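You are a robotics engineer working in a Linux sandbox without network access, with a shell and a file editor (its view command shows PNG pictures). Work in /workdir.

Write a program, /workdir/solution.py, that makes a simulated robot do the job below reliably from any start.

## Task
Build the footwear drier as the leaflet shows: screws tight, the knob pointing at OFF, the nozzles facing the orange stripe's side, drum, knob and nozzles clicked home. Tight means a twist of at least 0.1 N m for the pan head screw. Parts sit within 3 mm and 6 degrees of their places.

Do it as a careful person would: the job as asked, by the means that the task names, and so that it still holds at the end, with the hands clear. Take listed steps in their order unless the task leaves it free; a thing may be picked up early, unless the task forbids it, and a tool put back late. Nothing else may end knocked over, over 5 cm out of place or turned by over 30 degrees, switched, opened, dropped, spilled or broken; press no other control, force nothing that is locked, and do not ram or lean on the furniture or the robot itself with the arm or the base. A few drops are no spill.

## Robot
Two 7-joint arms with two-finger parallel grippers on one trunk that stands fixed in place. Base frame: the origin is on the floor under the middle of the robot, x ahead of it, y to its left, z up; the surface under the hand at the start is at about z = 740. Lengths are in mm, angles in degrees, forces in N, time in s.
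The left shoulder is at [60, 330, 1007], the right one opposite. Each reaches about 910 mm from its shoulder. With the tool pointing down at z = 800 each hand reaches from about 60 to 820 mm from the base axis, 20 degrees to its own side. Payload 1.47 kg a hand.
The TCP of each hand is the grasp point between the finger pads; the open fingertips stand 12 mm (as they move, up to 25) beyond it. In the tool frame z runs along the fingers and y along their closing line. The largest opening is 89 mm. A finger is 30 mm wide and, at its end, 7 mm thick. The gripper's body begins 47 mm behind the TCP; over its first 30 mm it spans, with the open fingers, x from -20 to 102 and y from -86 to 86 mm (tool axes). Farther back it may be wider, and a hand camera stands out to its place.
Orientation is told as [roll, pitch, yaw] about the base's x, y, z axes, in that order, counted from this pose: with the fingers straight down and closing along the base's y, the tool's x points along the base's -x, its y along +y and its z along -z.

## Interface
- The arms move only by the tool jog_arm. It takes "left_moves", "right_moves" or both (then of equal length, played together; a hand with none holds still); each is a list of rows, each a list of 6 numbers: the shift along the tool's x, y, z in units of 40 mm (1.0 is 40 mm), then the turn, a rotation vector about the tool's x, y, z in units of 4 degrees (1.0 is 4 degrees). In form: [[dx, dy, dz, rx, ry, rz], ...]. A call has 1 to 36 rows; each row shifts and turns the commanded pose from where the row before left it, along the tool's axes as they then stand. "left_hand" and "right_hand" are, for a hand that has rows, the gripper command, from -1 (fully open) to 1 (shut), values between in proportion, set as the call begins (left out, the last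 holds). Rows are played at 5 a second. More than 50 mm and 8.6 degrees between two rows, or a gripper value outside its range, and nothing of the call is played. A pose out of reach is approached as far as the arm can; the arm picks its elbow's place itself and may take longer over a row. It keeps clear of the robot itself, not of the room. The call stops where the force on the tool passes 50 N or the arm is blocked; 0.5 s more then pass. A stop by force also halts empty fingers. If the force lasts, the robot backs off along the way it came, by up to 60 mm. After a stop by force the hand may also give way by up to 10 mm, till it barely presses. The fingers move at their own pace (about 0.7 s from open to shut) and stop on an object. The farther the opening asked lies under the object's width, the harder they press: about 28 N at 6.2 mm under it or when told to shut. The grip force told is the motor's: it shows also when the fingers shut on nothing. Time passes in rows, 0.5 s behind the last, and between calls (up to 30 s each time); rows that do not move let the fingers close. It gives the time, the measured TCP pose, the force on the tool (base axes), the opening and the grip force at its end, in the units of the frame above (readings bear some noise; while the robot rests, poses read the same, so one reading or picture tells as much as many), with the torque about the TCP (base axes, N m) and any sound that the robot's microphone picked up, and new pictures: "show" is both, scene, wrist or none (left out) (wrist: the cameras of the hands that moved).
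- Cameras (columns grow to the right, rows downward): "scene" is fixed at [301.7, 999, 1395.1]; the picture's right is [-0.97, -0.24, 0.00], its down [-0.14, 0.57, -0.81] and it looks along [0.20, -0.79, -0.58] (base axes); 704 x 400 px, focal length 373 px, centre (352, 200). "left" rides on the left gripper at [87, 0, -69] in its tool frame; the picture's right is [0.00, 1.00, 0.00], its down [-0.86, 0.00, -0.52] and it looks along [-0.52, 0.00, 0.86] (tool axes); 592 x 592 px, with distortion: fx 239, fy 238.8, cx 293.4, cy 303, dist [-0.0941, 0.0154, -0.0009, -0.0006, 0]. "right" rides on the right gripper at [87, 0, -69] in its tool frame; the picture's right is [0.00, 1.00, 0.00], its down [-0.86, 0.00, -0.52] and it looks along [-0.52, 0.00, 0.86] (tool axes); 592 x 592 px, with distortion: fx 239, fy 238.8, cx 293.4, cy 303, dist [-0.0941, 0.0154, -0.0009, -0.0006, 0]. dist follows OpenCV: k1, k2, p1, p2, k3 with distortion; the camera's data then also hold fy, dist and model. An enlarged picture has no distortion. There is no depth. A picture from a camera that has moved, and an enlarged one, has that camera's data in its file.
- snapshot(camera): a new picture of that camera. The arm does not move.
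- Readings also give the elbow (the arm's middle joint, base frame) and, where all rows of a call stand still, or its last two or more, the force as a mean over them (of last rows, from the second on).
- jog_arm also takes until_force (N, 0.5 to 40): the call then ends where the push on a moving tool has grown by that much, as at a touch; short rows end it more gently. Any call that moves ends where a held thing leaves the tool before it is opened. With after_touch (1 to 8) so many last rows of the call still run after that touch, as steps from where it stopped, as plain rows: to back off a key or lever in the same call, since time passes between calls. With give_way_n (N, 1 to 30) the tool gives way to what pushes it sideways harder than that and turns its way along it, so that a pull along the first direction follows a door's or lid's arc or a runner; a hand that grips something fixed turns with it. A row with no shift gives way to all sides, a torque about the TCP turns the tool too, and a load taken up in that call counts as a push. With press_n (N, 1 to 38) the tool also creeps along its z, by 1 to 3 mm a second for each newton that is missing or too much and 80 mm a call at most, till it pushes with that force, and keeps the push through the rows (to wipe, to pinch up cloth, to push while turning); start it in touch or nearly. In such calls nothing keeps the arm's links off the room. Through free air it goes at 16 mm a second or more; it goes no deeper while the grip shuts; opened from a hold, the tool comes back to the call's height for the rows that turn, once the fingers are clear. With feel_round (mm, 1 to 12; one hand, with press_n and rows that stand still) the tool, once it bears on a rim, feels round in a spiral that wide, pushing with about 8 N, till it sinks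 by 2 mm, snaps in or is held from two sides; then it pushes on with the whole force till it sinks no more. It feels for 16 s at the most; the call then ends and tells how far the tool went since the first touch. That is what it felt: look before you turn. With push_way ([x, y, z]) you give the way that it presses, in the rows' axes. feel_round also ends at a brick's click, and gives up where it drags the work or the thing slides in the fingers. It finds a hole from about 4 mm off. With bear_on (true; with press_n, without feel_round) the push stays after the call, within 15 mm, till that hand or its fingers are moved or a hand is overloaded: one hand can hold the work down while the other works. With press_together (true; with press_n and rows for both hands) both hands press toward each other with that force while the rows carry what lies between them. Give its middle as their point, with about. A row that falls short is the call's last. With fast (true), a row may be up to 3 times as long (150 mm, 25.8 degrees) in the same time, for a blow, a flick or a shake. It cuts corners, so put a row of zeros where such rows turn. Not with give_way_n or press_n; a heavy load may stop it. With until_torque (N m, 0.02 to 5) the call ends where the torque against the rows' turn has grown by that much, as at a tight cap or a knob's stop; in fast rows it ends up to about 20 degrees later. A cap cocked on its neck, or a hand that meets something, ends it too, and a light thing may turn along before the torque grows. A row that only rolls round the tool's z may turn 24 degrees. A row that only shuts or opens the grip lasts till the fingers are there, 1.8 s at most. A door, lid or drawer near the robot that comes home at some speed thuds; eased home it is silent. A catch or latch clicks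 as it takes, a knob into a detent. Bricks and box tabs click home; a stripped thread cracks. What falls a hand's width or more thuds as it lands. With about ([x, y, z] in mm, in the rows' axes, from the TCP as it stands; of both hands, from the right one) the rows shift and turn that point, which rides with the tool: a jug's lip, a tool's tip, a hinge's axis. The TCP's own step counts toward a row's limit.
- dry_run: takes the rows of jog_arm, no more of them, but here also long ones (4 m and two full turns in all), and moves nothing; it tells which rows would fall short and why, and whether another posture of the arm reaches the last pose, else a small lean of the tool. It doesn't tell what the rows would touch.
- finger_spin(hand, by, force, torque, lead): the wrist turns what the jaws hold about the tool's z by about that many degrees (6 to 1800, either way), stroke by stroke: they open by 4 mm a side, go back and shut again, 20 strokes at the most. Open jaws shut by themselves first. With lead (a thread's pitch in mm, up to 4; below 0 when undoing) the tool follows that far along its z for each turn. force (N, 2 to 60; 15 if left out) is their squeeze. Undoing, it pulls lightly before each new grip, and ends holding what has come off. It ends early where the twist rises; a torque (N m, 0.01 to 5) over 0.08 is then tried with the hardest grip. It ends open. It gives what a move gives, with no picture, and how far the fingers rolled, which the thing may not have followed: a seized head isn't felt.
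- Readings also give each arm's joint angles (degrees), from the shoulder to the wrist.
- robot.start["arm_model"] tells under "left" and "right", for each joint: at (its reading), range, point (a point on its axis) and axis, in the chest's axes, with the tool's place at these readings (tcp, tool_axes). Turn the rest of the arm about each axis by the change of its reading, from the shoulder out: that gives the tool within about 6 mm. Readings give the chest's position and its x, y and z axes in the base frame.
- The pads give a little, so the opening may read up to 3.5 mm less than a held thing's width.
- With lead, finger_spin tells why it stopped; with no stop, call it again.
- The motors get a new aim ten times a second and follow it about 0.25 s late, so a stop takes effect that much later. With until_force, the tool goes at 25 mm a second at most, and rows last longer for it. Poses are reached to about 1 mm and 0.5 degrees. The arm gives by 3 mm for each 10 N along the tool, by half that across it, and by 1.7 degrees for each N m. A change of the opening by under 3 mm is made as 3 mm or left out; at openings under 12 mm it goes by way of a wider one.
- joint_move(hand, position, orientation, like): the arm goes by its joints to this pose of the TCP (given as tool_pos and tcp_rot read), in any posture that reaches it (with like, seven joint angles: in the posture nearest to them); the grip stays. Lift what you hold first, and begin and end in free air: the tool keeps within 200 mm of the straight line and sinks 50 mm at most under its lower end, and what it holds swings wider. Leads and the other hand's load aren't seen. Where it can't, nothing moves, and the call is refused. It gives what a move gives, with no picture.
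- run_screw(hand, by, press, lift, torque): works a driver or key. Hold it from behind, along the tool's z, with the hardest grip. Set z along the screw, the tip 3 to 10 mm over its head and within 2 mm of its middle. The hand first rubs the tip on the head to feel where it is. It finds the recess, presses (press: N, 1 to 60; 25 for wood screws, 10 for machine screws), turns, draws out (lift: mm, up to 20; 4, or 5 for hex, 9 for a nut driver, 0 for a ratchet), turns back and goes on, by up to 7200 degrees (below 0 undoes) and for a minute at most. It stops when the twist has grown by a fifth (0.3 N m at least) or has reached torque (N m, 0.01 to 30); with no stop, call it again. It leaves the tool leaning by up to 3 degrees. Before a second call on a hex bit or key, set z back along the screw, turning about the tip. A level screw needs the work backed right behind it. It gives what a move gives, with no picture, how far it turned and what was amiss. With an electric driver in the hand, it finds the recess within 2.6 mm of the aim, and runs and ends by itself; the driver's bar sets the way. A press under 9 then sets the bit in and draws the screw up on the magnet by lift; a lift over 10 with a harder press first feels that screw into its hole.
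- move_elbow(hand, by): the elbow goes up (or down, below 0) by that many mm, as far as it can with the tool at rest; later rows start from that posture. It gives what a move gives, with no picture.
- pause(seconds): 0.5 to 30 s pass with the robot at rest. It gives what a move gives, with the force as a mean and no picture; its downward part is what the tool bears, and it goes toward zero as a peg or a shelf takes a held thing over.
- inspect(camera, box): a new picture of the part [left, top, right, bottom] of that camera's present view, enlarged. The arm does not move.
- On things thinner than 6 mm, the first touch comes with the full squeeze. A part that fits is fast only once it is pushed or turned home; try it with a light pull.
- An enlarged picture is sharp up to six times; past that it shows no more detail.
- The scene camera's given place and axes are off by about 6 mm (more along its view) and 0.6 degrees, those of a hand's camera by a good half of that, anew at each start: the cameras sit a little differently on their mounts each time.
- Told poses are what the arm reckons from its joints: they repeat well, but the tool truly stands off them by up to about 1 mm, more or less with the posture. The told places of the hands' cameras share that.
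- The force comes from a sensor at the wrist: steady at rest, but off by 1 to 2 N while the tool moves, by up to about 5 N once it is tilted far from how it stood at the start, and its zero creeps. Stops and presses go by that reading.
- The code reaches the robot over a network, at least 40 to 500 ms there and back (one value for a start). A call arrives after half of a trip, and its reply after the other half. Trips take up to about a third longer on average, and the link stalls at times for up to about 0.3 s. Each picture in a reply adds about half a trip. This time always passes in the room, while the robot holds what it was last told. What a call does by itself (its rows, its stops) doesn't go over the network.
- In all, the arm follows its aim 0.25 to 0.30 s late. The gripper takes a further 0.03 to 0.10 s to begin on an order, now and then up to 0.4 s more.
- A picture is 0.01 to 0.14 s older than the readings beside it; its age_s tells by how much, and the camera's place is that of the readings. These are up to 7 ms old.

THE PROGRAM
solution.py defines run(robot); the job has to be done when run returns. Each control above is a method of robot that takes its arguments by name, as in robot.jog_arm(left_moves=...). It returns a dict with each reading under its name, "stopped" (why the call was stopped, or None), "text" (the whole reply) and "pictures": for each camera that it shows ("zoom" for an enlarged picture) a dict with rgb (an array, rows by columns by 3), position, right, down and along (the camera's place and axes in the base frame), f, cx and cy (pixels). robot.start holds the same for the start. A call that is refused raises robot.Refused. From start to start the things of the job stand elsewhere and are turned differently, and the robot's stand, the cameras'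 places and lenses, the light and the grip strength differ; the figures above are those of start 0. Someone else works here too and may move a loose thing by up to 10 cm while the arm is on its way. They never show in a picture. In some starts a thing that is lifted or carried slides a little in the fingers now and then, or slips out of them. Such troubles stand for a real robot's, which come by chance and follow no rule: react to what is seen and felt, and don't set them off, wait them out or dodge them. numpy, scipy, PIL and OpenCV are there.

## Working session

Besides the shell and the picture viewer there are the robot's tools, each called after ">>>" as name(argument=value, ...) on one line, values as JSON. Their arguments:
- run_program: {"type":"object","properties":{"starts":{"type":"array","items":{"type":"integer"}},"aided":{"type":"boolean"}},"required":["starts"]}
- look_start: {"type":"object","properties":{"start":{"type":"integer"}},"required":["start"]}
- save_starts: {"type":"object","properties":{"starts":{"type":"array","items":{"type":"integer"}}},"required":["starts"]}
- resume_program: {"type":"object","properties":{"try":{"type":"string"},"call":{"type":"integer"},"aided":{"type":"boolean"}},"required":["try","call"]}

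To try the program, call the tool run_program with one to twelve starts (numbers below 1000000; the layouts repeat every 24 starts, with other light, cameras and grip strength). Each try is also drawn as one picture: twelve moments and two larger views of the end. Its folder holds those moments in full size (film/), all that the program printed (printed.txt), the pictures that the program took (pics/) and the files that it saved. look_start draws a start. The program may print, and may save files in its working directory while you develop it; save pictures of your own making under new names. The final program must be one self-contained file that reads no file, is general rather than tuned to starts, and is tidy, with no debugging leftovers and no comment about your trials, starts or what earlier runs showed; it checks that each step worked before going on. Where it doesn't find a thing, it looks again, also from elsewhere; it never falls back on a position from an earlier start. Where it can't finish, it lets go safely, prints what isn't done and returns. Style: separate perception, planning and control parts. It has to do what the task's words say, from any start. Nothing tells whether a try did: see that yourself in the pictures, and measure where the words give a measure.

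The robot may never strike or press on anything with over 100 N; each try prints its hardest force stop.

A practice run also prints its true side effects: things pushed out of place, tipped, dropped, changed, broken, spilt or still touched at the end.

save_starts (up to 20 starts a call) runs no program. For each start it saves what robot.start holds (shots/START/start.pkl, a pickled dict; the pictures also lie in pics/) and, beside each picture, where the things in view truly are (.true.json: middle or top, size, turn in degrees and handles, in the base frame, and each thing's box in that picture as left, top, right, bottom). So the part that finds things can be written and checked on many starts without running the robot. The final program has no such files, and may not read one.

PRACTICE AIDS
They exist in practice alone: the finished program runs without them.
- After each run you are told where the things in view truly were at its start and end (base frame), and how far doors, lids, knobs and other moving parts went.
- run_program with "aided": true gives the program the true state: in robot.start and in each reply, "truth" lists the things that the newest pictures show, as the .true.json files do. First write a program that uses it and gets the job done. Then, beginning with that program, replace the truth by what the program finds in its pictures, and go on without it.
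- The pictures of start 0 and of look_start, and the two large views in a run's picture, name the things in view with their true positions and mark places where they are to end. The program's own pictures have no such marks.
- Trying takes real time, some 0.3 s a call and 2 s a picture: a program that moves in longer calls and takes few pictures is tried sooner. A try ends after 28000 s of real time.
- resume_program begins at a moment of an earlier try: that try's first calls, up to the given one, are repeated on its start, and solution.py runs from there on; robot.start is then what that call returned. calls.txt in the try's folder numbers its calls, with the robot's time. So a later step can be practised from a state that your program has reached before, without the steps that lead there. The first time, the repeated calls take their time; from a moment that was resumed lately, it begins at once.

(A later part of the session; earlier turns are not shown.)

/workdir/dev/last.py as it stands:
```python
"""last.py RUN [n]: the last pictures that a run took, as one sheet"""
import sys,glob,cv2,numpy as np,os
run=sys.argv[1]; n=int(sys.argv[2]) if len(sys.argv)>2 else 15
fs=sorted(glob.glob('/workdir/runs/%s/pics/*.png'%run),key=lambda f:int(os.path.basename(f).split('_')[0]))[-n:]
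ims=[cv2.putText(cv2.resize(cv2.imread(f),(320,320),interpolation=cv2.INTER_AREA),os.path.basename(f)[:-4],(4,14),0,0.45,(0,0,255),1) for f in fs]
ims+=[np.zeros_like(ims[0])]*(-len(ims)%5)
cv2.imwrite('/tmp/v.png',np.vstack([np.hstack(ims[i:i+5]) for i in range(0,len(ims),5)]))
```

View /tmp/v.png

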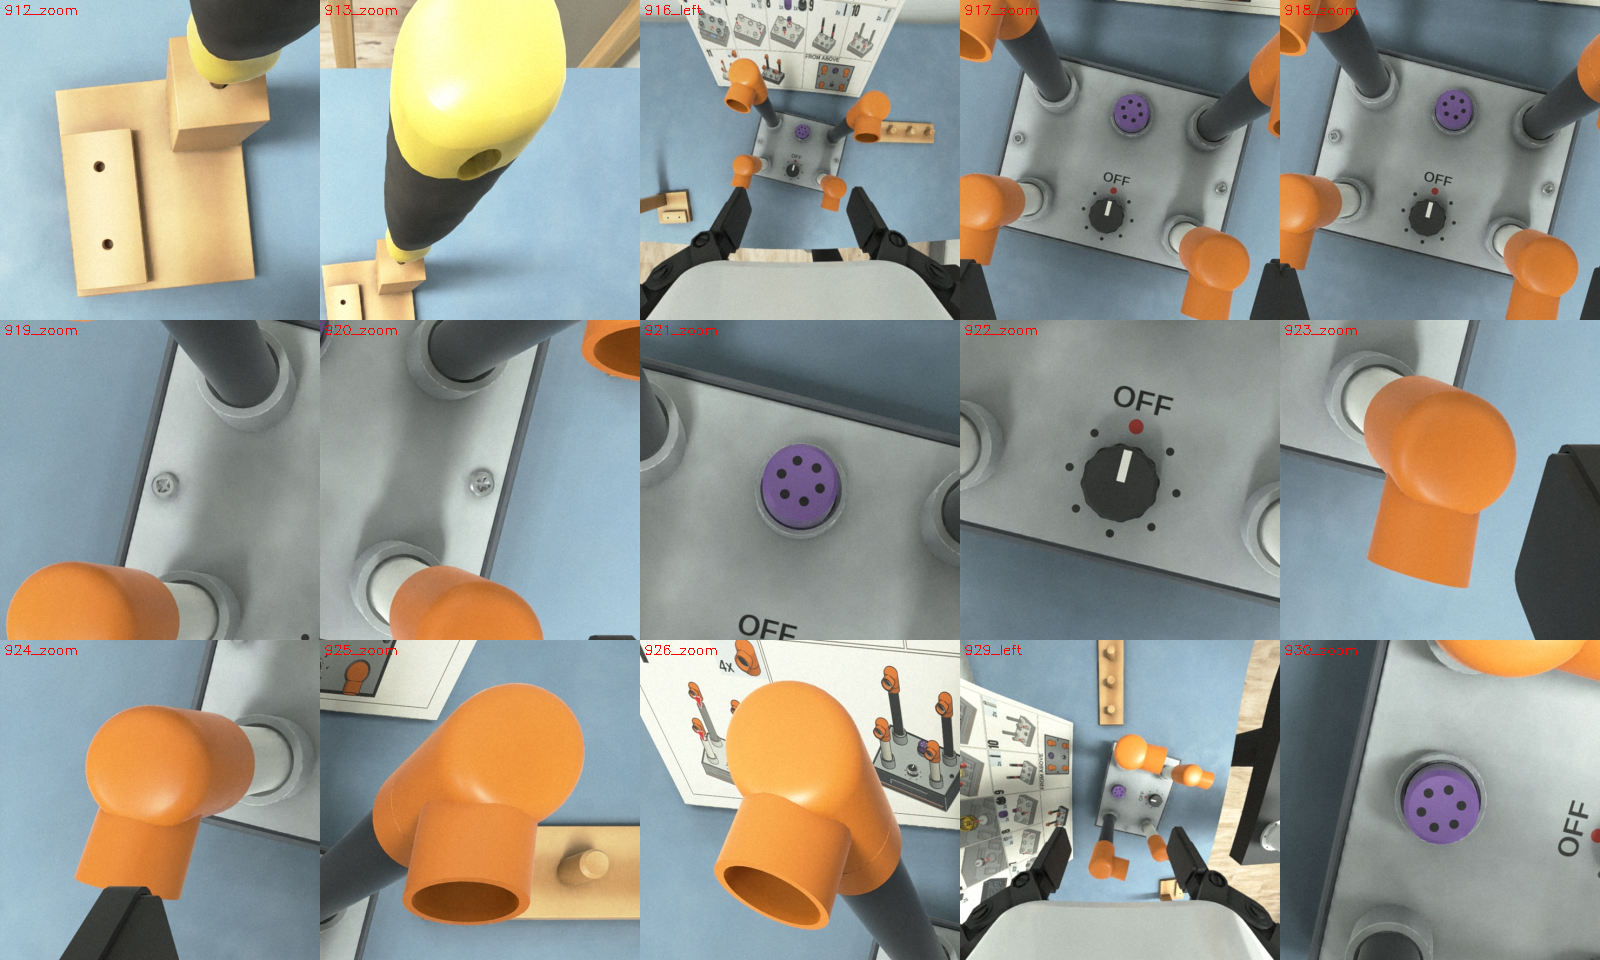

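>>> run_program(starts=[200,201,202,203,204,205,206,207,208,209,210,211])

```text
start 200: the program ran to its end; ended at 8059 s after 3565 calls; force stops 0; side effects: none; picture: runs/039_start200/film.png
truly, at the start (base frame, mm): drier case middle [660.0, 136.0, 769.0], turned -176.0 degrees; blower motor middle [467.0, 219.0, 755.0], turned 37.0 degrees; clockwork timer middle [464.0, 348.0, 771.0], turned 173.0 degrees; air filter middle [468.0, -4.0, 760.0], turned -18.0 degrees; heater block middle [416.0, -72.0, 760.0], turned 129.0 degrees; heater block middle [695.0, -323.0, 760.0], turned 51.0 degrees; socket plate middle [657.0, 440.0, 755.0], turned -98.0 degrees; scent pod middle [401.0, 120.0, 752.0], turned -69.0 degrees; long pipe middle [745.0, -217.0, 830.0], turned -80.0 degrees; long pipe middle [733.0, -154.0, 830.0], turned -80.0 degrees; short pipe middle [582.0, -11.0, 790.0], turned -176.0 degrees; short pipe middle [733.0, 284.0, 790.0], turned -94.0 degrees; blower drum middle [470.0, 98.0, 748.0], turned -164.0 degrees; pan head screw middle [458.0, 439.0, 756.0], turned 8.0 degrees; pan head screw middle [537.0, 360.0, 744.0], turned 93.0 degrees; timer knob middle [392.0, 343.0, 748.0], turned -155.0 degrees
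truly, at the end (base frame, mm): drier case middle [556.0, 212.0, 769.0], turned -176.0 degrees; socket plate middle [556.0, 212.0, 807.0], turned -175.0 degrees; scent pod middle [559.0, 168.0, 810.0], turned 48.0 degrees; long pipe middle [630.0, 168.0, 878.0], turned 21.0 degrees; long pipe middle [695.0, -387.0, 820.0], turned -102.0 degrees; short pipe middle [582.0, -11.0, 790.0], turned -176.0 degrees; short pipe middle [733.0, 284.0, 790.0], turned -94.0 degrees; pan head screw middle [460.0, 204.0, 792.0], turned -16.0 degrees; pan head screw middle [652.0, 219.0, 792.0], turned -127.0 degrees; timer knob middle [552.0, 260.0, 808.0], turned -176.0 degrees; air nozzle middle [508.0, -82.0, 755.0], turned 102.0 degrees; air nozzle middle [628.0, -112.0, 755.0], turned -14.0 degrees; air nozzle middle [472.0, -190.0, 755.0], turned -123.0 degrees; air nozzle middle [562.0, -310.0, 755.0], turned 25.0 degrees; cross screwdriver middle [470.0, 491.0, 854.0], turned -85.0 degrees; tool stand middle [443.0, 461.0, 782.0], turned -88.0 degrees
Trying again to put the heaters in, as the heater has not come to its seat.
Trying again to put the pipes in, as the long pipe does not go into its seat.
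Trying again to put the pipes in, as the long pipe cannot be found.
Trying again to find the parts, as the long pipe cannot be found.
Trying again to find the parts, as the long pipe cannot be found.
Trying again to find the parts, as the long pipe cannot be found.
Trying again to find the parts, as the long pipe cannot be found.
Trying again to find the parts, as the long pipe cannot be found.
Trying again to find the parts, as the long pipe cannot be found.
Trying again to find the parts, as the long pipe cannot be found.
Trying again to find the parts, as the long pipe cannot be found.
Trying again to find the parts, as the long pipe cannot be found.
Stopped, as the long pipe cannot be found. Not done: find the parts; put the pipes in; click the nozzles on, facing the stripe; check the drier.

start 201: the program ran to its end; ended at 2567 s after 1032 calls; force stops 1, the hardest at 50 N; side effects: none; picture: runs/039_start201/film.png
truly, at the start (base frame, mm): drier case middle [754.0, 175.0, 769.0], turned -168.0 degrees; blower motor middle [561.0, 140.0, 755.0], turned 92.0 degrees; clockwork timer middle [616.0, 378.0, 771.0], turned -104.0 degrees; air filter middle [563.0, 35.0, 760.0], turned -14.0 degrees; heater block middle [569.0, -39.0, 760.0], turned -176.0 degrees; heater block middle [494.0, 163.0, 760.0], turned -45.0 degrees; socket plate middle [787.0, 421.0, 755.0], turned 88.0 degrees; scent pod middle [573.0, 714.0, 752.0], turned 84.0 degrees; long pipe middle [806.0, -199.0, 830.0], turned -89.0 degrees; long pipe middle [805.0, -135.0, 830.0], turned -89.0 degrees; short pipe middle [522.0, -75.0, 790.0], turned -91.0 degrees; short pipe middle [691.0, -231.0, 790.0], turned -19.0 degrees; blower drum middle [560.0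, 271.0, 748.0], turned -121.0 degrees; pan head screw middle [673.0, 454.0, 744.0], turned 100.0 degrees; pan head screw middle [626.0, 459.0, 744.0], turned 174.0 degrees; timer knob middle [514.0, 376.0, 748.0], turned 90.0 degrees
truly, at the end (base frame, mm): drier case middle [579.0, 223.0, 769.0], turned 87.0 degrees; socket plate middle [579.0, 222.0, 807.0], turned 87.0 degrees; scent pod middle [533.0, 225.0, 810.0], turned 32.0 degrees; long pipe middle [532.0, 294.0, 878.0], turned -14.0 degrees; long pipe middle [525.0, 155.0, 878.0], turned -75.0 degrees; short pipe middle [625.0, 150.0, 848.0], turned -50.0 degrees; short pipe middle [632.0, 289.0, 848.0], turned -50.0 degrees; pan head screw middle [584.0, 318.0, 792.0], turned 48.0 degrees; pan head screw middle [574.0, 127.0, 792.0], turned -138.0 degrees; timer knob middle [626.0, 220.0, 808.0], turned 88.0 degrees; air nozzle middle [642.0, 289.0, 908.0], turned 87.0 degrees; air nozzle middle [535.0, 155.0, 968.0], turned 87.0 degrees; air nozzle middle [634.0, 149.0, 908.0], turned 87.0 degrees; air nozzle middle [542.0, 294.0, 968.0], turned 87.0 degrees; cross screwdriver middle [572.0, 569.0, 854.0], turned -101.0 degrees; tool stand middle [542.0, 540.0, 782.0], turned -93.0 degrees
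The footwear drier is built.

start 202: the program ran to its end; ended at 2240 s after 916 calls; force stops 0; side effects: none; picture: runs/039_start202/film.png
truly, at the start (base frame, mm): drier case middle [696.0, 194.0, 769.0], turned -87.0 degrees; blower motor middle [456.0, 149.0, 755.0], turned 104.0 degrees; clockwork timer middle [508.0, -247.0, 771.0], turned -11.0 degrees; air filter middle [497.0, 7.0, 760.0], turned 5.0 degrees; heater block middle [452.0, -119.0, 760.0], turned -58.0 degrees; heater block middle [547.0, 60.0, 760.0], turned 5.0 degrees; socket plate middle [697.0, 441.0, 755.0], turned -3.0 degrees; scent pod middle [479.0, 215.0, 752.0], turned 3.0 degrees; long pipe middle [752.0, -188.0, 830.0], turned -87.0 degrees; long pipe middle [750.0, -124.0, 830.0], turned -87.0 degrees; short pipe middle [578.0, -227.0, 790.0], turned -9.0 degrees; short pipe middle [832.0, -37.0, 790.0], turned 78.0 degrees; blower drum middle [550.0, 300.0, 748.0], turned 157.0 degrees; pan head screw middle [491.0, 614.0, 744.0], turned -157.0 degrees; pan head screw middle [453.0, 546.0, 744.0], turned -130.0 degrees; timer knob middle [555.0, 215.0, 748.0], turned -62.0 degrees
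truly, at the end (base frame, mm): drier case middle [604.0, 208.0, 769.0], turned -102.0 degrees; socket plate middle [604.0, 208.0, 807.0], turned -102.0 degrees; scent pod middle [648.0, 199.0, 810.0], turned 4.0 degrees; long pipe middle [639.0, 129.0, 878.0], turned -67.0 degrees; long pipe middle [668.0, 267.0, 878.0], turned -94.0 degrees; short pipe middle [541.0, 150.0, 848.0], turned 70.0 degrees; short pipe middle [570.0, 287.0, 848.0], turned 110.0 degrees; pan head screw middle [623.0, 302.0, 792.0], turned -55.0 degrees; timer knob middle [556.0, 219.0, 808.0], turned -102.0 degrees; air nozzle middle [532.0, 152.0, 908.0], turned -102.0 degrees; air nozzle middle [560.0, 289.0, 908.0], turned -102.0 degrees; air nozzle middle [629.0, 131.0, 968.0], turned -101.0 degrees; air nozzle middle [658.0, 269.0, 968.0], turned -101.0 degrees; cross screwdriver middle [524.0, 461.0, 854.0], turned -88.0 degrees; tool stand middle [493.0, 436.0, 782.0], turned -96.0 degrees
The footwear drier is built.

start 203: the program ran to its end; ended at 1806 s after 817 calls; force stops 2, the hardest at 50 N; side effects: none; picture: runs/039_start203/film.png
truly, at the start (base frame, mm): drier case middle [619.0, 190.0, 769.0], turned -93.0 degrees; blower motor middle [367.0, 220.0, 755.0], turned -34.0 degrees; clockwork timer middle [488.0, -62.0, 771.0], turned -164.0 degrees; air filter middle [411.0, -3.0, 760.0], turned 21.0 degrees; heater block middle [372.0, -125.0, 760.0], turned 84.0 degrees; heater block middle [489.0, 120.0, 760.0], turned 169.0 degrees; socket plate middle [619.0, 446.0, 755.0], turned -171.0 degrees; scent pod middle [390.0, 398.0, 752.0], turned -171.0 degrees; long pipe middle [650.0, -164.0, 830.0], turned -92.0 degrees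; long pipe middle [651.0, -100.0, 830.0], turned -92.0 degrees; short pipe middle [772.0, -81.0, 790.0], turned 13.0 degrees; short pipe middle [416.0, 99.0, 790.0], turned -121.0 degrees; blower drum middle [455.0, 217.0, 748.0], turned -1.0 degrees; pan head screw middle [437.0, 522.0, 756.0], turned 101.0 degrees; pan head screw middle [365.0, 457.0, 744.0], turned -73.0 degrees; timer knob middle [412.0, 302.0, 748.0], turned -78.0 degrees
truly, at the end (base frame, mm): drier case middle [544.0, 205.0, 769.0], turned -93.0 degrees; socket plate middle [545.0, 205.0, 807.0], turned -93.0 degrees; scent pod middle [589.0, 204.0, 810.0], turned 66.0 degrees; long pipe middle [592.0, 133.0, 878.0], turned -97.0 degrees; long pipe middle [598.0, 273.0, 878.0], turned -89.0 degrees; short pipe middle [492.0, 138.0, 848.0], turned 76.0 degrees; short pipe middle [498.0, 278.0, 848.0], turned -169.0 degrees; pan head screw middle [540.0, 109.0, 792.0], turned -165.0 degrees; pan head screw middle [549.0, 301.0, 792.0], turned 74.0 degrees; timer knob middle [496.0, 208.0, 808.0], turned -93.0 degrees; air nozzle middle [582.0, 133.0, 968.0], turned -92.0 degrees; air nozzle middle [482.0, 138.0, 908.0], turned -92.0 degrees; air nozzle middle [489.0, 278.0, 908.0], turned -92.0 degrees; air nozzle middle [589.0, 274.0, 968.0], turned -92.0 degrees; cross screwdriver middle [450.0, 599.0, 854.0], turned -92.0 degrees; tool stand middle [422.0, 570.0, 782.0], turned -93.0 degrees
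The footwear drier is built.

start 204: the program ran to its end; ended at 2129 s after 944 calls; force stops 2, the hardest at 56 N; side effects: none; picture: runs/039_start204/film.png
truly, at the start (base frame, mm): drier case middle [646.0, 405.0, 769.0], turned -178.0 degrees; blower motor middle [446.0, 208.0, 755.0], turned 110.0 degrees; clockwork timer middle [445.0, -97.0, 771.0], turned -170.0 degrees; air filter middle [450.0, 123.0, 760.0], turned -12.0 degrees; heater block middle [541.0, 62.0, 760.0], turned 69.0 degrees; heater block middle [617.0, 213.0, 760.0], turned 54.0 degrees; socket plate middle [652.0, 693.0, 755.0], turned 4.0 degrees; scent pod middle [518.0, 176.0, 752.0], turned 103.0 degrees; long pipe middle [733.0, -55.0, 830.0], turned -87.0 degrees; long pipe middle [731.0, 9.0, 830.0], turned -87.0 degrees; short pipe middle [875.0, -57.0, 790.0], turned 86.0 degrees; short pipe middle [490.0, -172.0, 790.0], turned 74.0 degrees; blower drum middle [423.0, 360.0, 748.0], turned 91.0 degrees; pan head screw middle [544.0, 827.0, 744.0], turned 65.0 degrees; pan head screw middle [428.0, 528.0, 744.0], turned -151.0 degrees; timer knob middle [411.0, 451.0, 748.0], turned 160.0 degrees
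truly, at the end (base frame, mm): drier case middle [569.0, 405.0, 769.0], turned -179.0 degrees; socket plate middle [569.0, 405.0, 807.0], turned -179.0 degrees; scent pod middle [570.0, 360.0, 810.0], turned 120.0 degrees; long pipe middle [501.0, 353.0, 878.0], turned 0.0 degrees; long pipe middle [641.0, 357.0, 878.0], turned -53.0 degrees; short pipe middle [638.0, 457.0, 848.0], turned -126.0 degrees; short pipe middle [498.0, 453.0, 848.0], turned 148.0 degrees; pan head screw middle [473.0, 402.0, 792.0], turned 90.0 degrees; pan head screw middle [665.0, 407.0, 792.0], turned 41.0 degrees; timer knob middle [568.0, 452.0, 808.0], turned -178.0 degrees; air nozzle middle [501.0, 363.0, 968.0], turned -179.0 degrees; air nozzle middle [498.0, 463.0, 908.0], turned -179.0 degrees; air nozzle middle [638.0, 466.0, 908.0], turned -178.0 degrees; air nozzle middle [641.0, 366.0, 968.0], turned -179.0 degrees; cross screwdriver middle [494.0, 667.0, 854.0], turned -107.0 degrees; tool stand middle [468.0, 640.0, 782.0], turned -91.0 degrees
Trying again to put the plate on, as the plate slipped out of the fingers.
The footwear drier is built.

start 205: the program ran to its end; ended at 2045 s after 924 calls; force stops 1, the hardest at 52 N; side effects: none; picture: runs/039_start205/film.png
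truly, at the start (base frame, mm): drier case middle [630.0, 250.0, 769.0], turned -90.0 degrees; blower motor middle [492.0, 178.0, 755.0], turned -62.0 degrees; clockwork timer middle [462.0, -58.0, 771.0], turned -99.0 degrees; air filter middle [507.0, 17.0, 760.0], turned -3.0 degrees; heater block middle [407.0, 23.0, 760.0], turned -53.0 degrees; heater block middle [619.0, 13.0, 760.0], turned -86.0 degrees; socket plate middle [675.0, 552.0, 755.0], turned 85.0 degrees; scent pod middle [491.0, 267.0, 752.0], turned -114.0 degrees; long pipe middle [764.0, -108.0, 830.0], turned -96.0 degrees; long pipe middle [771.0, -44.0, 830.0], turned -96.0 degrees; short pipe middle [693.0, -66.0, 790.0], turned 82.0 degrees; short pipe middle [685.0, -147.0, 790.0], turned 130.0 degrees; blower drum middle [425.0, 295.0, 748.0], turned 82.0 degrees; pan head screw middle [471.0, 660.0, 744.0], turned 65.0 degrees; timer knob middle [543.0, 411.0, 748.0], turned -122.0 degrees; air nozzle middle [544.0, 81.0, 764.0], turned -103.0 degrees
truly, at the end (base frame, mm): drier case middle [571.0, 251.0, 769.0], turned -90.0 degrees; socket plate middle [571.0, 251.0, 807.0], turned -90.0 degrees; scent pod middle [615.0, 251.0, 810.0], turned -128.0 degrees; long pipe middle [621.0, 182.0, 878.0], turned -119.0 degrees; long pipe middle [620.0, 322.0, 878.0], turned -115.0 degrees; short pipe middle [521.0, 321.0, 848.0], turned 158.0 degrees; short pipe middle [522.0, 181.0, 848.0], turned 156.0 degrees; pan head screw middle [570.0, 347.0, 792.0], turned 59.0 degrees; pan head screw middle [571.0, 155.0, 792.0], turned -119.0 degrees; timer knob middle [522.0, 251.0, 808.0], turned -90.0 degrees; air nozzle middle [512.0, 181.0, 908.0], turned -89.0 degrees; air nozzle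 middle [612.0, 181.0, 968.0], turned -89.0 degrees; air nozzle middle [511.0, 321.0, 908.0], turned -90.0 degrees; air nozzle middle [611.0, 322.0, 968.0], turned -90.0 degrees; cross screwdriver middle [505.0, 600.0, 854.0], turned -74.0 degrees; tool stand middle [481.0, 568.0, 782.0], turned -86.0 degrees
The footwear drier is built.

start 206: the program ran to its end; ended at 2183 s after 934 calls; force stops 0; side effects: none; picture: runs/039_start206/film.png
truly, at the start (base frame, mm): drier case middle [709.0, 211.0, 769.0], turned -104.0 degrees; blower motor middle [559.0, 111.0, 755.0], turned -95.0 degrees; clockwork timer middle [452.0, 138.0, 771.0], turned 172.0 degrees; air filter middle [499.0, 45.0, 760.0], turned -5.0 degrees; heater block middle [638.0, -125.0, 760.0], turned 6.0 degrees; heater block middle [559.0, -249.0, 760.0], turned -127.0 degrees; socket plate middle [734.0, 554.0, 755.0], turned 46.0 degrees; scent pod middle [436.0, 530.0, 752.0], turned -121.0 degrees; long pipe middle [760.0, -176.0, 830.0], turned -90.0 degrees; long pipe middle [760.0, -112.0, 830.0], turned -90.0 degrees; short pipe middle [760.0, -257.0, 790.0], turned 61.0 degrees; short pipe middle [890.0, -29.0, 790.0], turned -130.0 degrees; blower drum middle [522.0, 244.0, 748.0], turned -58.0 degrees; pan head screw middle [540.0, 664.0, 744.0], turned 125.0 degrees; pan head screw middle [578.0, 390.0, 744.0], turned -148.0 degrees; timer knob middle [489.0, 377.0, 748.0], turned -163.0 degrees
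truly, at the end (base frame, mm): drier case middle [605.0, 288.0, 769.0], turned -104.0 degrees; socket plate middle [605.0, 288.0, 807.0], turned -104.0 degrees; scent pod middle [648.0, 278.0, 810.0], turned -111.0 degrees; long pipe middle [637.0, 208.0, 878.0], turned -12.0 degrees; long pipe middle [670.0, 344.0, 878.0], turned -6.0 degrees; short pipe middle [573.0, 368.0, 848.0], turned 151.0 degrees; short pipe middle [540.0, 232.0, 848.0], turned 4.0 degrees; pan head screw middle [628.0, 381.0, 792.0], turned -20.0 degrees; timer knob middle [558.0, 300.0, 808.0], turned -107.0 degrees; air nozzle middle [530.0, 234.0, 908.0], turned -103.0 degrees; air nozzle middle [564.0, 370.0, 908.0], turned -103.0 degrees; air nozzle middle [627.0, 210.0, 968.0], turned -103.0 degrees; air nozzle middle [661.0, 346.0, 968.0], turned -104.0 degrees; cross screwdriver middle [548.0, 581.0, 854.0], turned -85.0 degrees; tool stand middle [520.0, 552.0, 782.0], turned -92.0 degrees
The footwear drier is built.

start 207: the program ran to its end; ended at 2202 s after 1000 calls; force stops 0; side effects: none; picture: runs/039_start207/film.png
truly, at the start (base frame, mm): drier case middle [687.0, 204.0, 769.0], turned 79.0 degrees; blower motor middle [510.0, -63.0, 755.0], turned -121.0 degrees; clockwork timer middle [584.0, 37.0, 771.0], turned 173.0 degrees; air filter middle [502.0, 100.0, 760.0], turned -7.0 degrees; heater block middle [541.0, 280.0, 760.0], turned -75.0 degrees; heater block middle [604.0, -146.0, 760.0], turned -164.0 degrees; socket plate middle [719.0, 552.0, 755.0], turned -2.0 degrees; scent pod middle [749.0, 371.0, 752.0], turned -132.0 degrees; long pipe middle [760.0, -176.0, 830.0], turned -90.0 degrees; long pipe middle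 [760.0, -112.0, 830.0], turned -90.0 degrees; short pipe middle [853.0, 5.0, 753.0], turned 87.0 degrees; short pipe middle [457.0, 3.0, 790.0], turned -135.0 degrees; blower drum middle [489.0, 205.0, 748.0], turned -60.0 degrees; pan head screw middle [455.0, 556.0, 762.0], turned -83.0 degrees; pan head screw middle [594.0, 382.0, 744.0], turned -14.0 degrees; timer knob middle [543.0, 399.0, 748.0], turned -158.0 degrees
truly, at the end (base frame, mm): drier case middle [567.0, 233.0, 769.0], turned 80.0 degrees; socket plate middle [567.0, 234.0, 807.0], turned 80.0 degrees; scent pod middle [522.0, 242.0, 810.0], turned -173.0 degrees; long pipe middle [530.0, 311.0, 878.0], turned -18.0 degrees; long pipe middle [505.0, 174.0, 878.0], turned -45.0 degrees; short pipe middle [628.0, 294.0, 848.0], turned -55.0 degrees; short pipe middle [604.0, 156.0, 848.0], turned -114.0 degrees; pan head screw middle [549.0, 139.0, 792.0], turned 44.0 degrees; pan head screw middle [584.0, 328.0, 792.0], turned 53.0 degrees; timer knob middle [613.0, 225.0, 808.0], turned 80.0 degrees; air nozzle middle [638.0, 292.0, 908.0], turned 81.0 degrees; air nozzle middle [613.0, 154.0, 908.0], turned 80.0 degrees; air nozzle middle [540.0, 310.0, 968.0], turned 80.0 degrees; air nozzle middle [515.0, 172.0, 968.0], turned 80.0 degrees; cross screwdriver middle [511.0, 581.0, 854.0], turned -55.0 degrees; tool stand middle [486.0, 550.0, 782.0], turned -85.0 degrees
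Trying again to set the case within reach, as the heater slipped out of the fingers.
Trying again to put the motor in its ring, as the motor slipped out of the fingers.
Trying again to tighten the screws, as the screwdriver slipped out of the fingers.
Trying again to click the nozzles on, facing the stripe, as the nozzle has not clicked.
The footwear drier is built.

start 208: the program ran to its end; ended at 2184 s after 939 calls; force stops 0; side effects: none; picture: runs/039_start208/film.png
truly, at the start (base frame, mm): drier case middle [720.0, 199.0, 769.0], turned -72.0 degrees; blower motor middle [568.0, 424.0, 755.0], turned -54.0 degrees; clockwork timer middle [557.0, 126.0, 771.0], turned -37.0 degrees; air filter middle [469.0, 124.0, 760.0], turned 18.0 degrees; heater block middle [497.0, -41.0, 760.0], turned -174.0 degrees; heater block middle [651.0, -161.0, 760.0], turned -110.0 degrees; socket plate middle [703.0, 480.0, 755.0], turned -87.0 degrees; scent pod middle [468.0, 307.0, 752.0], turned -93.0 degrees; long pipe middle [742.0, -174.0, 830.0], turned -94.0 degrees; long pipe middle [747.0, -110.0, 830.0], turned -94.0 degrees; short pipe middle [902.0, 39.0, 790.0], turned -132.0 degrees; short pipe middle [776.0, -266.0, 790.0], turned -78.0 degrees; blower drum middle [530.0, 331.0, 748.0], turned -90.0 degrees; pan head screw middle [461.0, 676.0, 744.0], turned 159.0 degrees; pan head screw middle [423.0, 494.0, 744.0], turned 162.0 degrees; timer knob middle [453.0, 412.0, 748.0], turned -76.0 degrees
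truly, at the end (base frame, mm): drier case middle [601.0, 258.0, 769.0], turned -102.0 degrees; socket plate middle [600.0, 258.0, 807.0], turned -102.0 degrees; scent pod middle [644.0, 249.0, 810.0], turned -78.0 degrees; long pipe middle [634.0, 179.0, 878.0], turned -29.0 degrees; long pipe middle [664.0, 316.0, 878.0], turned -104.0 degrees; short pipe middle [566.0, 337.0, 848.0], turned -39.0 degrees; short pipe middle [537.0, 200.0, 848.0], turned -5.0 degrees; pan head screw middle [621.0, 352.0, 792.0], turned 33.0 degrees; timer knob middle [553.0, 269.0, 808.0], turned -103.0 degrees; air nozzle middle [527.0, 202.0, 908.0], turned -103.0 degrees; air nozzle middle [557.0, 339.0, 908.0], turned -103.0 degrees; air nozzle middle [625.0, 181.0, 968.0], turned -102.0 degrees; air nozzle middle [654.0, 318.0, 968.0], turned -102.0 degrees; cross screwdriver middle [539.0, 568.0, 854.0], turned -75.0 degrees; tool stand middle [520.0, 533.0, 782.0], turned -76.0 degrees
The footwear drier is built.

start 209: the program ran to its end; ended at 2309 s after 926 calls; force stops 1, the hardest at 50 N; side effects: none; picture: runs/039_start209/film.png
truly, at the start (base frame, mm): drier case middle [630.0, 109.0, 769.0], turned -85.0 degrees; blower motor middle [368.0, 202.0, 755.0], turned 83.0 degrees; clockwork timer middle [513.0, 266.0, 771.0], turned 81.0 degrees; air filter middle [406.0, -87.0, 760.0], turned -20.0 degrees; heater block middle [428.0, 11.0, 760.0], turned 24.0 degrees; heater block middle [428.0, -135.0, 760.0], turned 92.0 degrees; socket plate middle [652.0, 403.0, 755.0], turned -86.0 degrees; scent pod middle [477.0, 171.0, 752.0], turned -4.0 degrees; long pipe middle [664.0, -292.0, 830.0], turned -94.0 degrees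; long pipe middle [668.0, -228.0, 830.0], turned -94.0 degrees; short pipe middle [591.0, -314.0, 790.0], turned -21.0 degrees; short pipe middle [497.0, 107.0, 790.0], turned -42.0 degrees; blower drum middle [382.0, 97.0, 748.0], turned -11.0 degrees; pan head screw middle [494.0, 543.0, 744.0], turned 165.0 degrees; pan head screw middle [341.0, 511.0, 756.0], turned 74.0 degrees; timer knob middle [385.0, 370.0, 748.0], turned -148.0 degrees
truly, at the end (base frame, mm): drier case middle [555.0, 107.0, 769.0], turned -85.0 degrees; socket plate middle [555.0, 107.0, 807.0], turned -85.0 degrees; scent pod middle [600.0, 111.0, 810.0], turned -2.0 degrees; long pipe middle [611.0, 41.0, 878.0], turned -60.0 degrees; long pipe middle [599.0, 181.0, 878.0], turned -24.0 degrees; short pipe middle [511.0, 33.0, 848.0], turned 60.0 degrees; short pipe middle [499.0, 173.0, 848.0], turned -83.0 degrees; pan head screw middle [546.0, 203.0, 792.0], turned 88.0 degrees; pan head screw middle [563.0, 11.0, 792.0], turned -91.0 degrees; timer knob middle [506.0, 102.0, 808.0], turned -85.0 degrees; air nozzle middle [501.0, 32.0, 909.0], turned -85.0 degrees; air nozzle middle [490.0, 172.0, 908.0], turned -85.0 degrees; air nozzle middle [601.0, 41.0, 968.0], turned -85.0 degrees; air nozzle middle [589.0, 180.0, 968.0], turned -85.0 degrees; cross screwdriver middle [422.0, 497.0, 854.0], turned -88.0 degrees; tool stand middle [394.0, 469.0, 782.0], turned -93.0 degrees
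Trying again to put the screws in their holes, as the screw sits badly in the fingers.
The footwear drier is built.

start 210: the program ran to its end; ended at 1233 s after 554 calls; force stops 0; side effects: none; picture: runs/039_start210/film.png
truly, at the start (base frame, mm): drier case middle [626.0, 160.0, 769.0], turned -91.0 degrees; blower motor middle [629.0, 319.0, 755.0], turned 142.0 degrees; clockwork timer middle [534.0, 321.0, 771.0], turned 88.0 degrees; air filter middle [444.0, 40.0, 760.0], turned -26.0 degrees; heater block middle [456.0, -57.0, 760.0], turned -46.0 degrees; heater block middle [633.0, -81.0, 760.0], turned 153.0 degrees; socket plate middle [636.0, 535.0, 755.0], turned 88.0 degrees; scent pod middle [759.0, 252.0, 752.0], turned -52.0 degrees; long pipe middle [821.0, -196.0, 830.0], turned -95.0 degrees; long pipe middle [827.0, -132.0, 830.0], turned -95.0 degrees; short pipe middle [513.0, -288.0, 790.0], turned -27.0 degrees; short pipe middle [750.0, 39.0, 790.0], turned 144.0 degrees; blower drum middle [429.0, 251.0, 748.0], turned -27.0 degrees; pan head screw middle [523.0, 600.0, 744.0], turned -11.0 degrees; pan head screw middle [421.0, 541.0, 756.0], turned -180.0 degrees; timer knob middle [412.0, 376.0, 748.0], turned -29.0 degrees
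truly, at the end (base frame, mm): drier case middle [549.0, 174.0, 769.0], turned -106.0 degrees; socket plate middle [550.0, 174.0, 807.0], turned -106.0 degrees; scent pod middle [759.0, 252.0, 752.0], turned -52.0 degrees; long pipe middle [821.0, -196.0, 830.0], turned -95.0 degrees; long pipe middle [827.0, -132.0, 830.0], turned -95.0 degrees; short pipe middle [513.0, -288.0, 790.0], turned -27.0 degrees; short pipe middle [750.0, 39.0, 790.0], turned 144.0 degrees; pan head screw middle [428.0, 542.0, 756.0], turned 122.0 degrees; timer knob middle [412.0, 376.0, 748.0], turned -29.0 degrees; air nozzle middle [549.0, -106.0, 755.0], turned 142.0 degrees; air nozzle middle [552.0, -214.0, 755.0], turned 26.0 degrees; air nozzle middle [695.0, -268.0, 755.0], turned 124.0 degrees; cross screwdriver middle [466.0, 530.0, 854.0], turned -81.0 degrees; tool stand middle [447.0, 495.0, 782.0], turned -76.0 degrees
Trying again to put the screws in their holes, as the left hand has no way to its goal.
Trying again to put the screws in their holes, as no way is found to bring the screw to its seat.
Trying again to put the screws in their holes, as no way is found to bring the screw to its seat.
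Trying again to put the screws in their holes, as no way is found to bring the screw to its seat.
Trying again to put the screws in their holes, as no way is found to bring the screw to its seat.
Trying again to put the screws in their holes, as no way is found to bring the screw to its seat.
Trying again to put the screws in their holes, as no way is found to bring the screw to its seat.
Trying again to put the screws in their holes, as no way is found to bring the screw to its seat.
Trying again to put the screws in their holes, as no way is found to bring the screw to its seat.
Stopped, as no way is found to bring the screw to its seat. Not done: put the screws in their holes; tighten the screws; put the screwdriver back; put the scent pod in; click the knob on, pointing at OFF; put the pipes in; click the nozzles on, facing the stripe; check the drier.

start 211: the program ran to its end; ended at 2388 s after 1057 calls; force stops 2, the hardest at 50 N; side effects: none; picture: runs/039_start211/film.png
truly, at the start (base frame, mm): drier case middle [603.0, 172.0, 769.0], turned 85.0 degrees; blower motor middle [340.0, 272.0, 755.0], turned 102.0 degrees; clockwork timer middle [409.0, -48.0, 771.0], turned 22.0 degrees; air filter middle [446.0, 75.0, 760.0], turned -32.0 degrees; heater block middle [445.0, -136.0, 760.0], turned -119.0 degrees; heater block middle [364.0, -183.0, 760.0], turned 144.0 degrees; socket plate middle [609.0, 451.0, 755.0], turned -88.0 degrees; scent pod middle [380.0, 339.0, 752.0], turned 66.0 degrees; long pipe middle [681.0, -235.0, 830.0], turned -89.0 degrees; long pipe middle [680.0, -171.0, 830.0], turned -89.0 degrees; short pipe middle [847.0, -82.0, 790.0], turned 98.0 degrees; short pipe middle [528.0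, -219.0, 790.0], turned -12.0 degrees; blower drum middle [424.0, 147.0, 748.0], turned 178.0 degrees; pan head screw middle [456.0, 510.0, 756.0], turned -11.0 degrees; pan head screw middle [410.0, 249.0, 744.0], turned 50.0 degrees; timer knob middle [467.0, 264.0, 748.0], turned 48.0 degrees
truly, at the end (base frame, mm): drier case middle [586.0, 187.0, 769.0], turned 85.0 degrees; socket plate middle [586.0, 187.0, 807.0], turned 85.0 degrees; scent pod middle [540.0, 192.0, 810.0], turned 19.0 degrees; long pipe middle [542.0, 261.0, 878.0], turned -7.0 degrees; long pipe middle [529.0, 122.0, 878.0], turned -37.0 degrees; short pipe middle [629.0, 113.0, 848.0], turned 153.0 degrees; short pipe middle [642.0, 252.0, 848.0], turned -19.0 degrees; pan head screw middle [595.0, 283.0, 792.0], turned 39.0 degrees; pan head screw middle [577.0, 92.0, 792.0], turned -95.0 degrees; timer knob middle [633.0, 183.0, 808.0], turned 85.0 degrees; air nozzle middle [638.0, 112.0, 908.0], turned 85.0 degrees; air nozzle middle [552.0, 261.0, 968.0], turned 85.0 degrees; air nozzle middle [651.0, 252.0, 908.0], turned 86.0 degrees; air nozzle middle [539.0, 121.0, 968.0], turned 84.0 degrees; cross screwdriver middle [471.0, 570.0, 854.0], turned -85.0 degrees; tool stand middle [441.0, 543.0, 782.0], turned -96.0 degrees
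Trying again to put the heaters in, as the heater slipped out of the fingers.
Trying again to put the heaters in, as the right arm fell 320 mm short (out of reach).
Trying again to put the screws in their holes, as the fingers shut to 0 mm on the screw.
Trying again to click the knob on, pointing at OFF, as the fingers shut to 0 mm on the knob.
The footwear drier is built.
```

```bash
cd /workdir; python3 dev/last.py 039_start210 20; tail -60 runs/039_start210/calls.txt | tr '\n' ';'
```

```text
495 1101.0 s jog_arm;496 1102.2 s pause;497 1102.5 s snapshot;498 1105.6 s jog_arm;499 1106.8 s pause;500 1107.0 s snapshot;501 1110.4 s jog_arm;502 1111.3 s jog_arm;503 1112.6 s pause;504 1112.8 s snapshot;505 1123.0 s jog_arm;506 1124.2 s pause;507 1124.5 s snapshot;508 1124.9 s inspect;509 1125.2 s inspect;510 1125.6 s inspect;511 1137.1 s jog_arm;512 1138.1 s jog_arm;513 1143.9 s jog_arm;514 1145.3 s move_elbow;515 1146.5 s pause;516 1146.8 s snapshot;517 1147.2 s inspect;518 1149.6 s jog_arm;519 1156.7 s jog_arm;520 1158.0 s pause;521 1158.2 s snapshot;522 1158.7 s inspect;523 1159.0 s inspect;524 1159.4 s inspect;525 1169.8 s jog_arm;526 1173.5 s jog_arm;527 1174.7 s pause;528 1174.9 s snapshot;529 1175.4 s inspect;530 1177.7 s jog_arm;531 1184.1 s jog_arm;532 1185.3 s pause;533 1185.6 s snapshot;534 1186.1 s inspect;535 1186.4 s inspect;536 1186.8 s inspect;537 1196.5 s jog_arm;538 1200.0 s jog_arm;539 1201.2 s pause;540 1201.4 s snapshot;541 1201.9 s inspect;542 1204.2 s jog_arm;543 1210.6 s jog_arm;544 1211.8 s pause;545 1212.0 s snapshot;546 1212.5 s inspect;547 1212.9 s inspect;548 1213.2 s inspect;549 1223.0 s jog_arm;550 1226.4 s jog_arm;551 1227.7 s pause;552 1227.9 s snapshot;553 1228.3 s inspect;554 1232.7 s jog_arm;
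```

View /tmp/v.png

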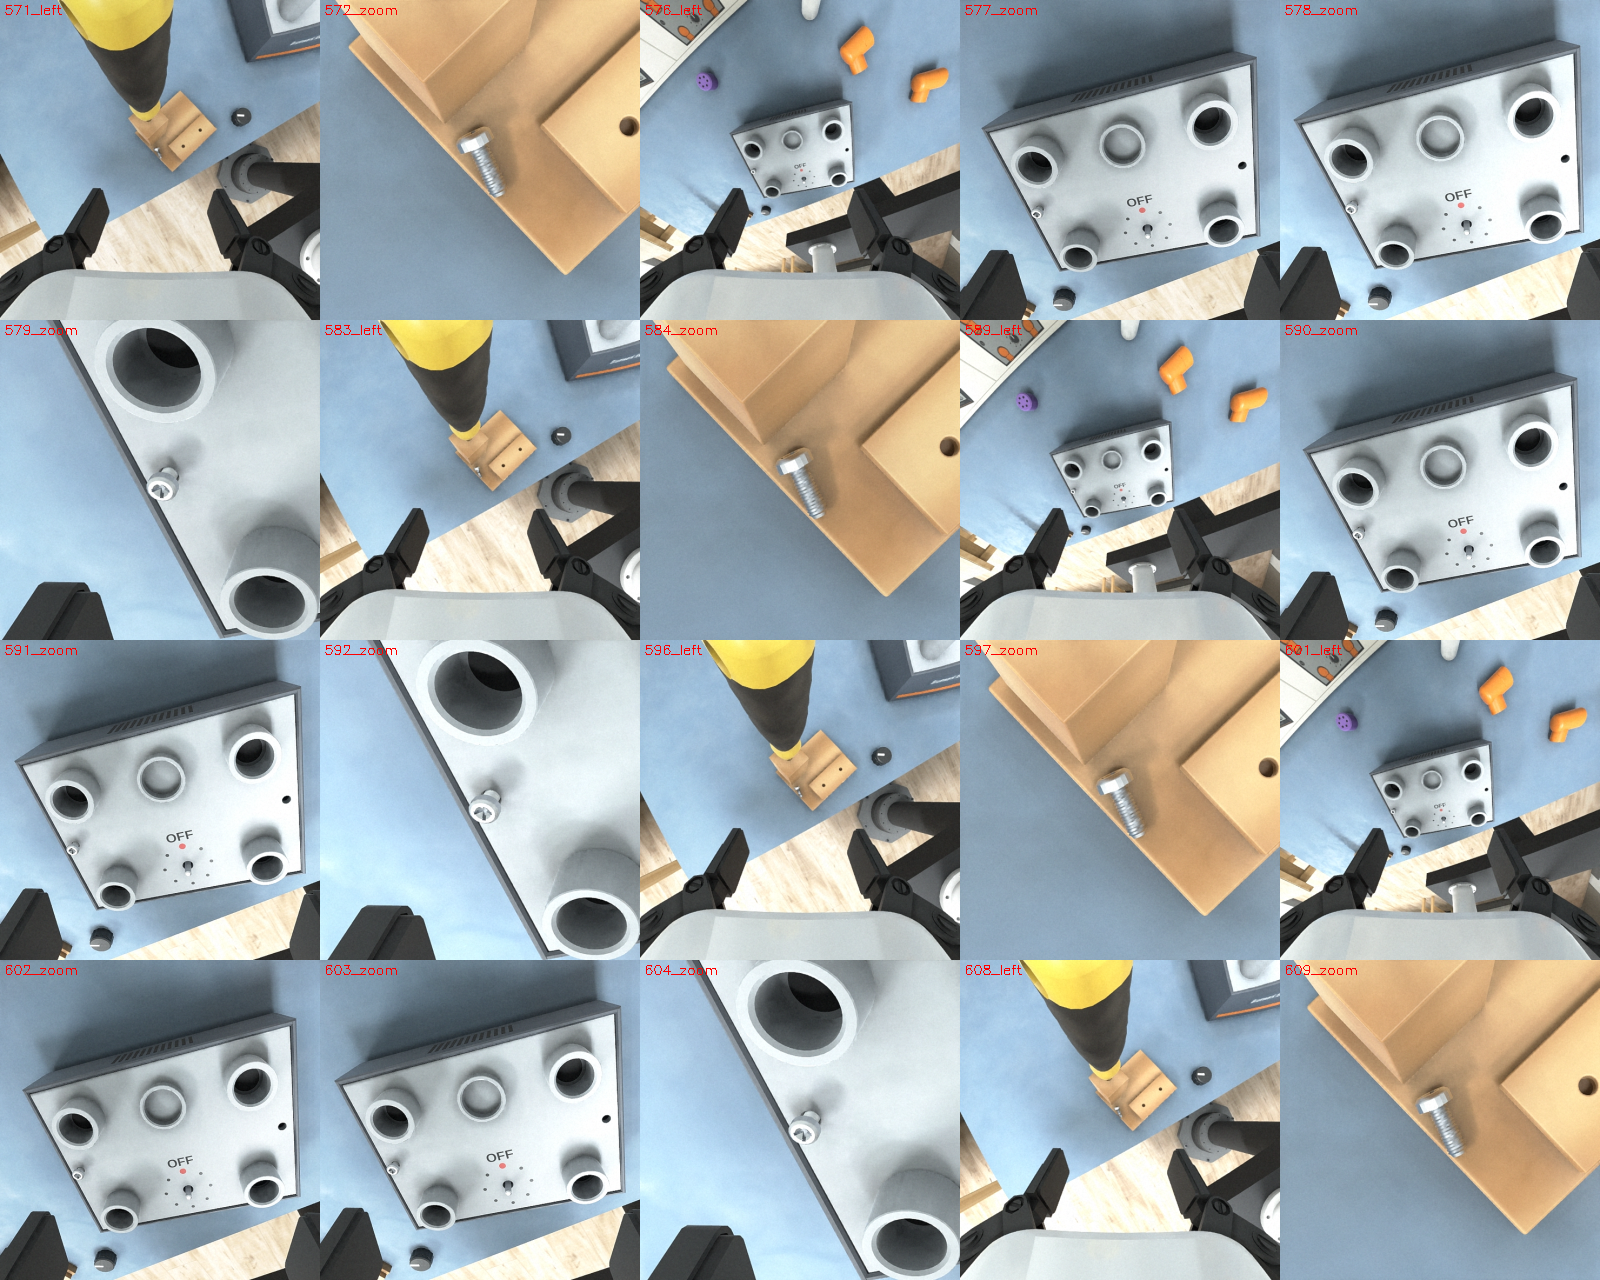

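```bash
cd /workdir; cat > dev/sheet.py <<'E'
"""sheet.py RUN first last [step] [size]: pictures of a run by their numbers, as one sheet"""
import sys,glob,cv2,numpy as np,os
run=sys.argv[1]; a,b=int(sys.argv[2]),int(sys.argv[3]); step=int(sys.argv[4]) if len(sys.argv)>4 else 1; S=int(sys.argv[5]) if len(sys.argv)>5 else 266
num=lambda f:int(os.path.basename(f).split('_')[0])
fs=[f for f in sorted(glob.glob('/workdir/runs/%s/pics/*%s.png'%(run,os.environ.get('K',''))),key=num) if a<=num(f)<=b][::step]
ims=[cv2.putText(cv2.resize(cv2.imread(f),(S,S),interpolation=cv2.INTER_AREA),os.path.basename(f)[:-4],(4,14),0,0.45,(0,0,255),1) for f in fs]
n=1600//S; ims+=[np.zeros_like(ims[0])]*(-len(ims)%n); print(len(fs))
cv2.imwrite('/tmp/v.png',np.vstack([np.hstack(ims[i:i+n]) for i in range(0,len(ims),n)]))
E
sed -n 300,470p runs/039_start210/calls.txt | awk '{printf "%s %s %s; ", $1,$2,substr($4,1,4)}'; ls runs/039_start210/pics/*.png | xargs -n1 basename | sort -n | tr '\n' ' ' | sed 's/.png//g' | cut -c1000-; cat runs/039_start210/pics/609_zoom.json
```

```text
300 607.2 jog_; 301 608.6 jog_; 302 617.4 jog_; 303 618.6 paus; 304 618.9 snap; 305 619.4 insp; 306 621.1 jog_; 307 624.2 jog_; 308 627.5 jog_; 309 628.4 jog_; 310 629.6 jog_; 311 631.0 jog_; 312 637.4 jog_; 313 639.0 jog_; 314 640.2 paus; 315 640.5 snap; 316 640.9 insp; 317 642.4 jog_; 318 644.4 jog_; 319 649.8 jog_; 320 651.4 jog_; 321 652.6 jog_; 322 653.8 jog_; 323 655.0 paus; 324 655.2 snap; 325 655.8 insp; 326 666.6 jog_; 327 674.6 jog_; 328 679.2 jog_; 329 684.1 jog_; 330 685.3 jog_; 331 688.1 jog_; 332 689.6 jog_; 333 691.2 jog_; 334 699.2 jog_; 335 700.5 paus; 336 700.7 snap; 337 701.1 insp; 338 711.7 jog_; 339 718.5 jog_; 340 721.1 jog_; 341 727.8 jog_; 342 730.0 jog_; 343 731.4 jog_; 344 733.4 jog_; 345 740.9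 jog_; 346 747.5 jog_; 347 748.7 paus; 348 749.0 snap; 349 749.5 insp; 350 756.4 jog_; 351 757.4 jog_; 352 762.5 jog_; 353 763.5 jog_; 354 764.4 jog_; 355 765.7 paus; 356 765.9 snap; 357 766.4 insp; 358 766.7 insp; 359 767.1 insp; 360 778.0 jog_; 361 786.0 jog_; 362 790.8 jog_; 363 795.1 jog_; 364 796.2 jog_; 365 799.8 jog_; 366 801.9 jog_; 367 803.6 jog_; 368 812.3 jog_; 369 813.6 paus; 370 813.9 snap; 371 814.4 insp; 372 824.1 jog_; 373 829.9 jog_; 374 837.7 jog_; 375 844.4 jog_; 376 846.6 jog_; 377 848.1 jog_; 378 850.0 jog_; 379 856.8 jog_; 380 863.0 jog_; 381 864.2 paus; 382 864.4 snap; 383 865.0 insp; 384 869.2 jog_; 385 870.4 paus; 386 870.6 snap; 387 871.1 insp; 388 873.5 jog_; 389 879.9 jog_; 390 881.1 paus; 391 881.4 snap; 392 881.9 insp; 393 882.2 insp; 394 882.6 insp; 395 892.7 jog_; 396 896.2 jog_; 397 897.4 paus; 398 897.7 snap; 399 898.1 insp; 400 902.1 jog_; 401 903.4 paus; 402 903.6 snap; 403 907.3 jog_; 404 908.6 paus; 405 908.8 snap; 406 912.7 jog_; 407 913.9 paus; 408 914.1 snap; 409 918.1 jog_; 410 919.3 paus; 411 919.6 snap; 412 923.7 jog_; 413 925.2 move; 414 926.5 paus; 415 926.7 snap; 416 930.0 jog_; 417 931.2 paus; 418 931.5 snap; 419 937.2 jog_; 420 942.2 jog_; 421 943.8 move; 422 945.0 paus; 423 945.3 snap; 424 948.8 jog_; 425 949.7 jog_; 426 951.0 paus; 427 951.2 snap; 428 954.5 jog_; 429 955.7 paus; 430 956.0 snap; 431 959.4 jog_; 432 960.7 paus; 433 960.9 snap; 434 971.5 jog_; 435 972.8 paus; 436 973.0 snap; 437 973.5 insp; 438 973.9 insp; 439 974.3 insp; 440 986.6 jog_; 441 987.6 jog_; 442 993.8 jog_; 443 995.3 move; 444 996.5 paus; 445 996.8 snap; 446 997.3 insp; 447 999.7 jog_; 448 1006.1 jog_; 449 1007.3 paus; 450 1007.6 snap; 451 1008.1 insp; 452 1008.4 insp; 453 1008.8 insp; 454 1018.6 jog_; 455 1022.1 jog_; 456 1023.3 paus; 457 1023.5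 snap; 458 1024.1 insp; 459 1026.5 jog_; 460 1032.9 jog_; 461 1034.1 paus; 462 1034.3 snap; 463 1034.8 insp; 464 1035.2 insp; 465 1035.6 insp; 466 1045.5 jog_; 467 1049.0 jog_; 468 1050.2 paus; 469 1050.5 snap; 470 1050.9 insp; 474_right 479_right 482_right 485_right 488_right 489_zoom 490_zoom 491_zoom 497_left 498_zoom 503_left 504_zoom 505_zoom 506_zoom 510_left 511_zoom 515_left 516_zoom 517_zoom 518_zoom 522_left 523_zoom 526_left 530_left 533_left 536_left 539_left 542_left 547_right 551_right 554_right 558_right 562_right 563_zoom 564_zoom 565_zoom 571_left 572_zoom 576_left 577_zoom 578_zoom 579_zoom 583_left 584_zoom 589_left 590_zoom 591_zoom 592_zoom 596_left 597_zoom 601_left 602_zoom 603_zoom 604_zoom 608_left 609_zoom 
{"position": [416.9, 548.0, 982.7], "right": [-0.4996, -0.8662, -0.0017], "down": [-0.866, 0.4994, 0.0241], "along": [-0.02, 0.0135, -0.9997], "f": 1383.6, "cx": 301.2, "cy": 431.2, "age_s": 0.029}
```

```bash
cd /workdir; python3 dev/sheet.py 039_start210 300 440
```

```text
27
```

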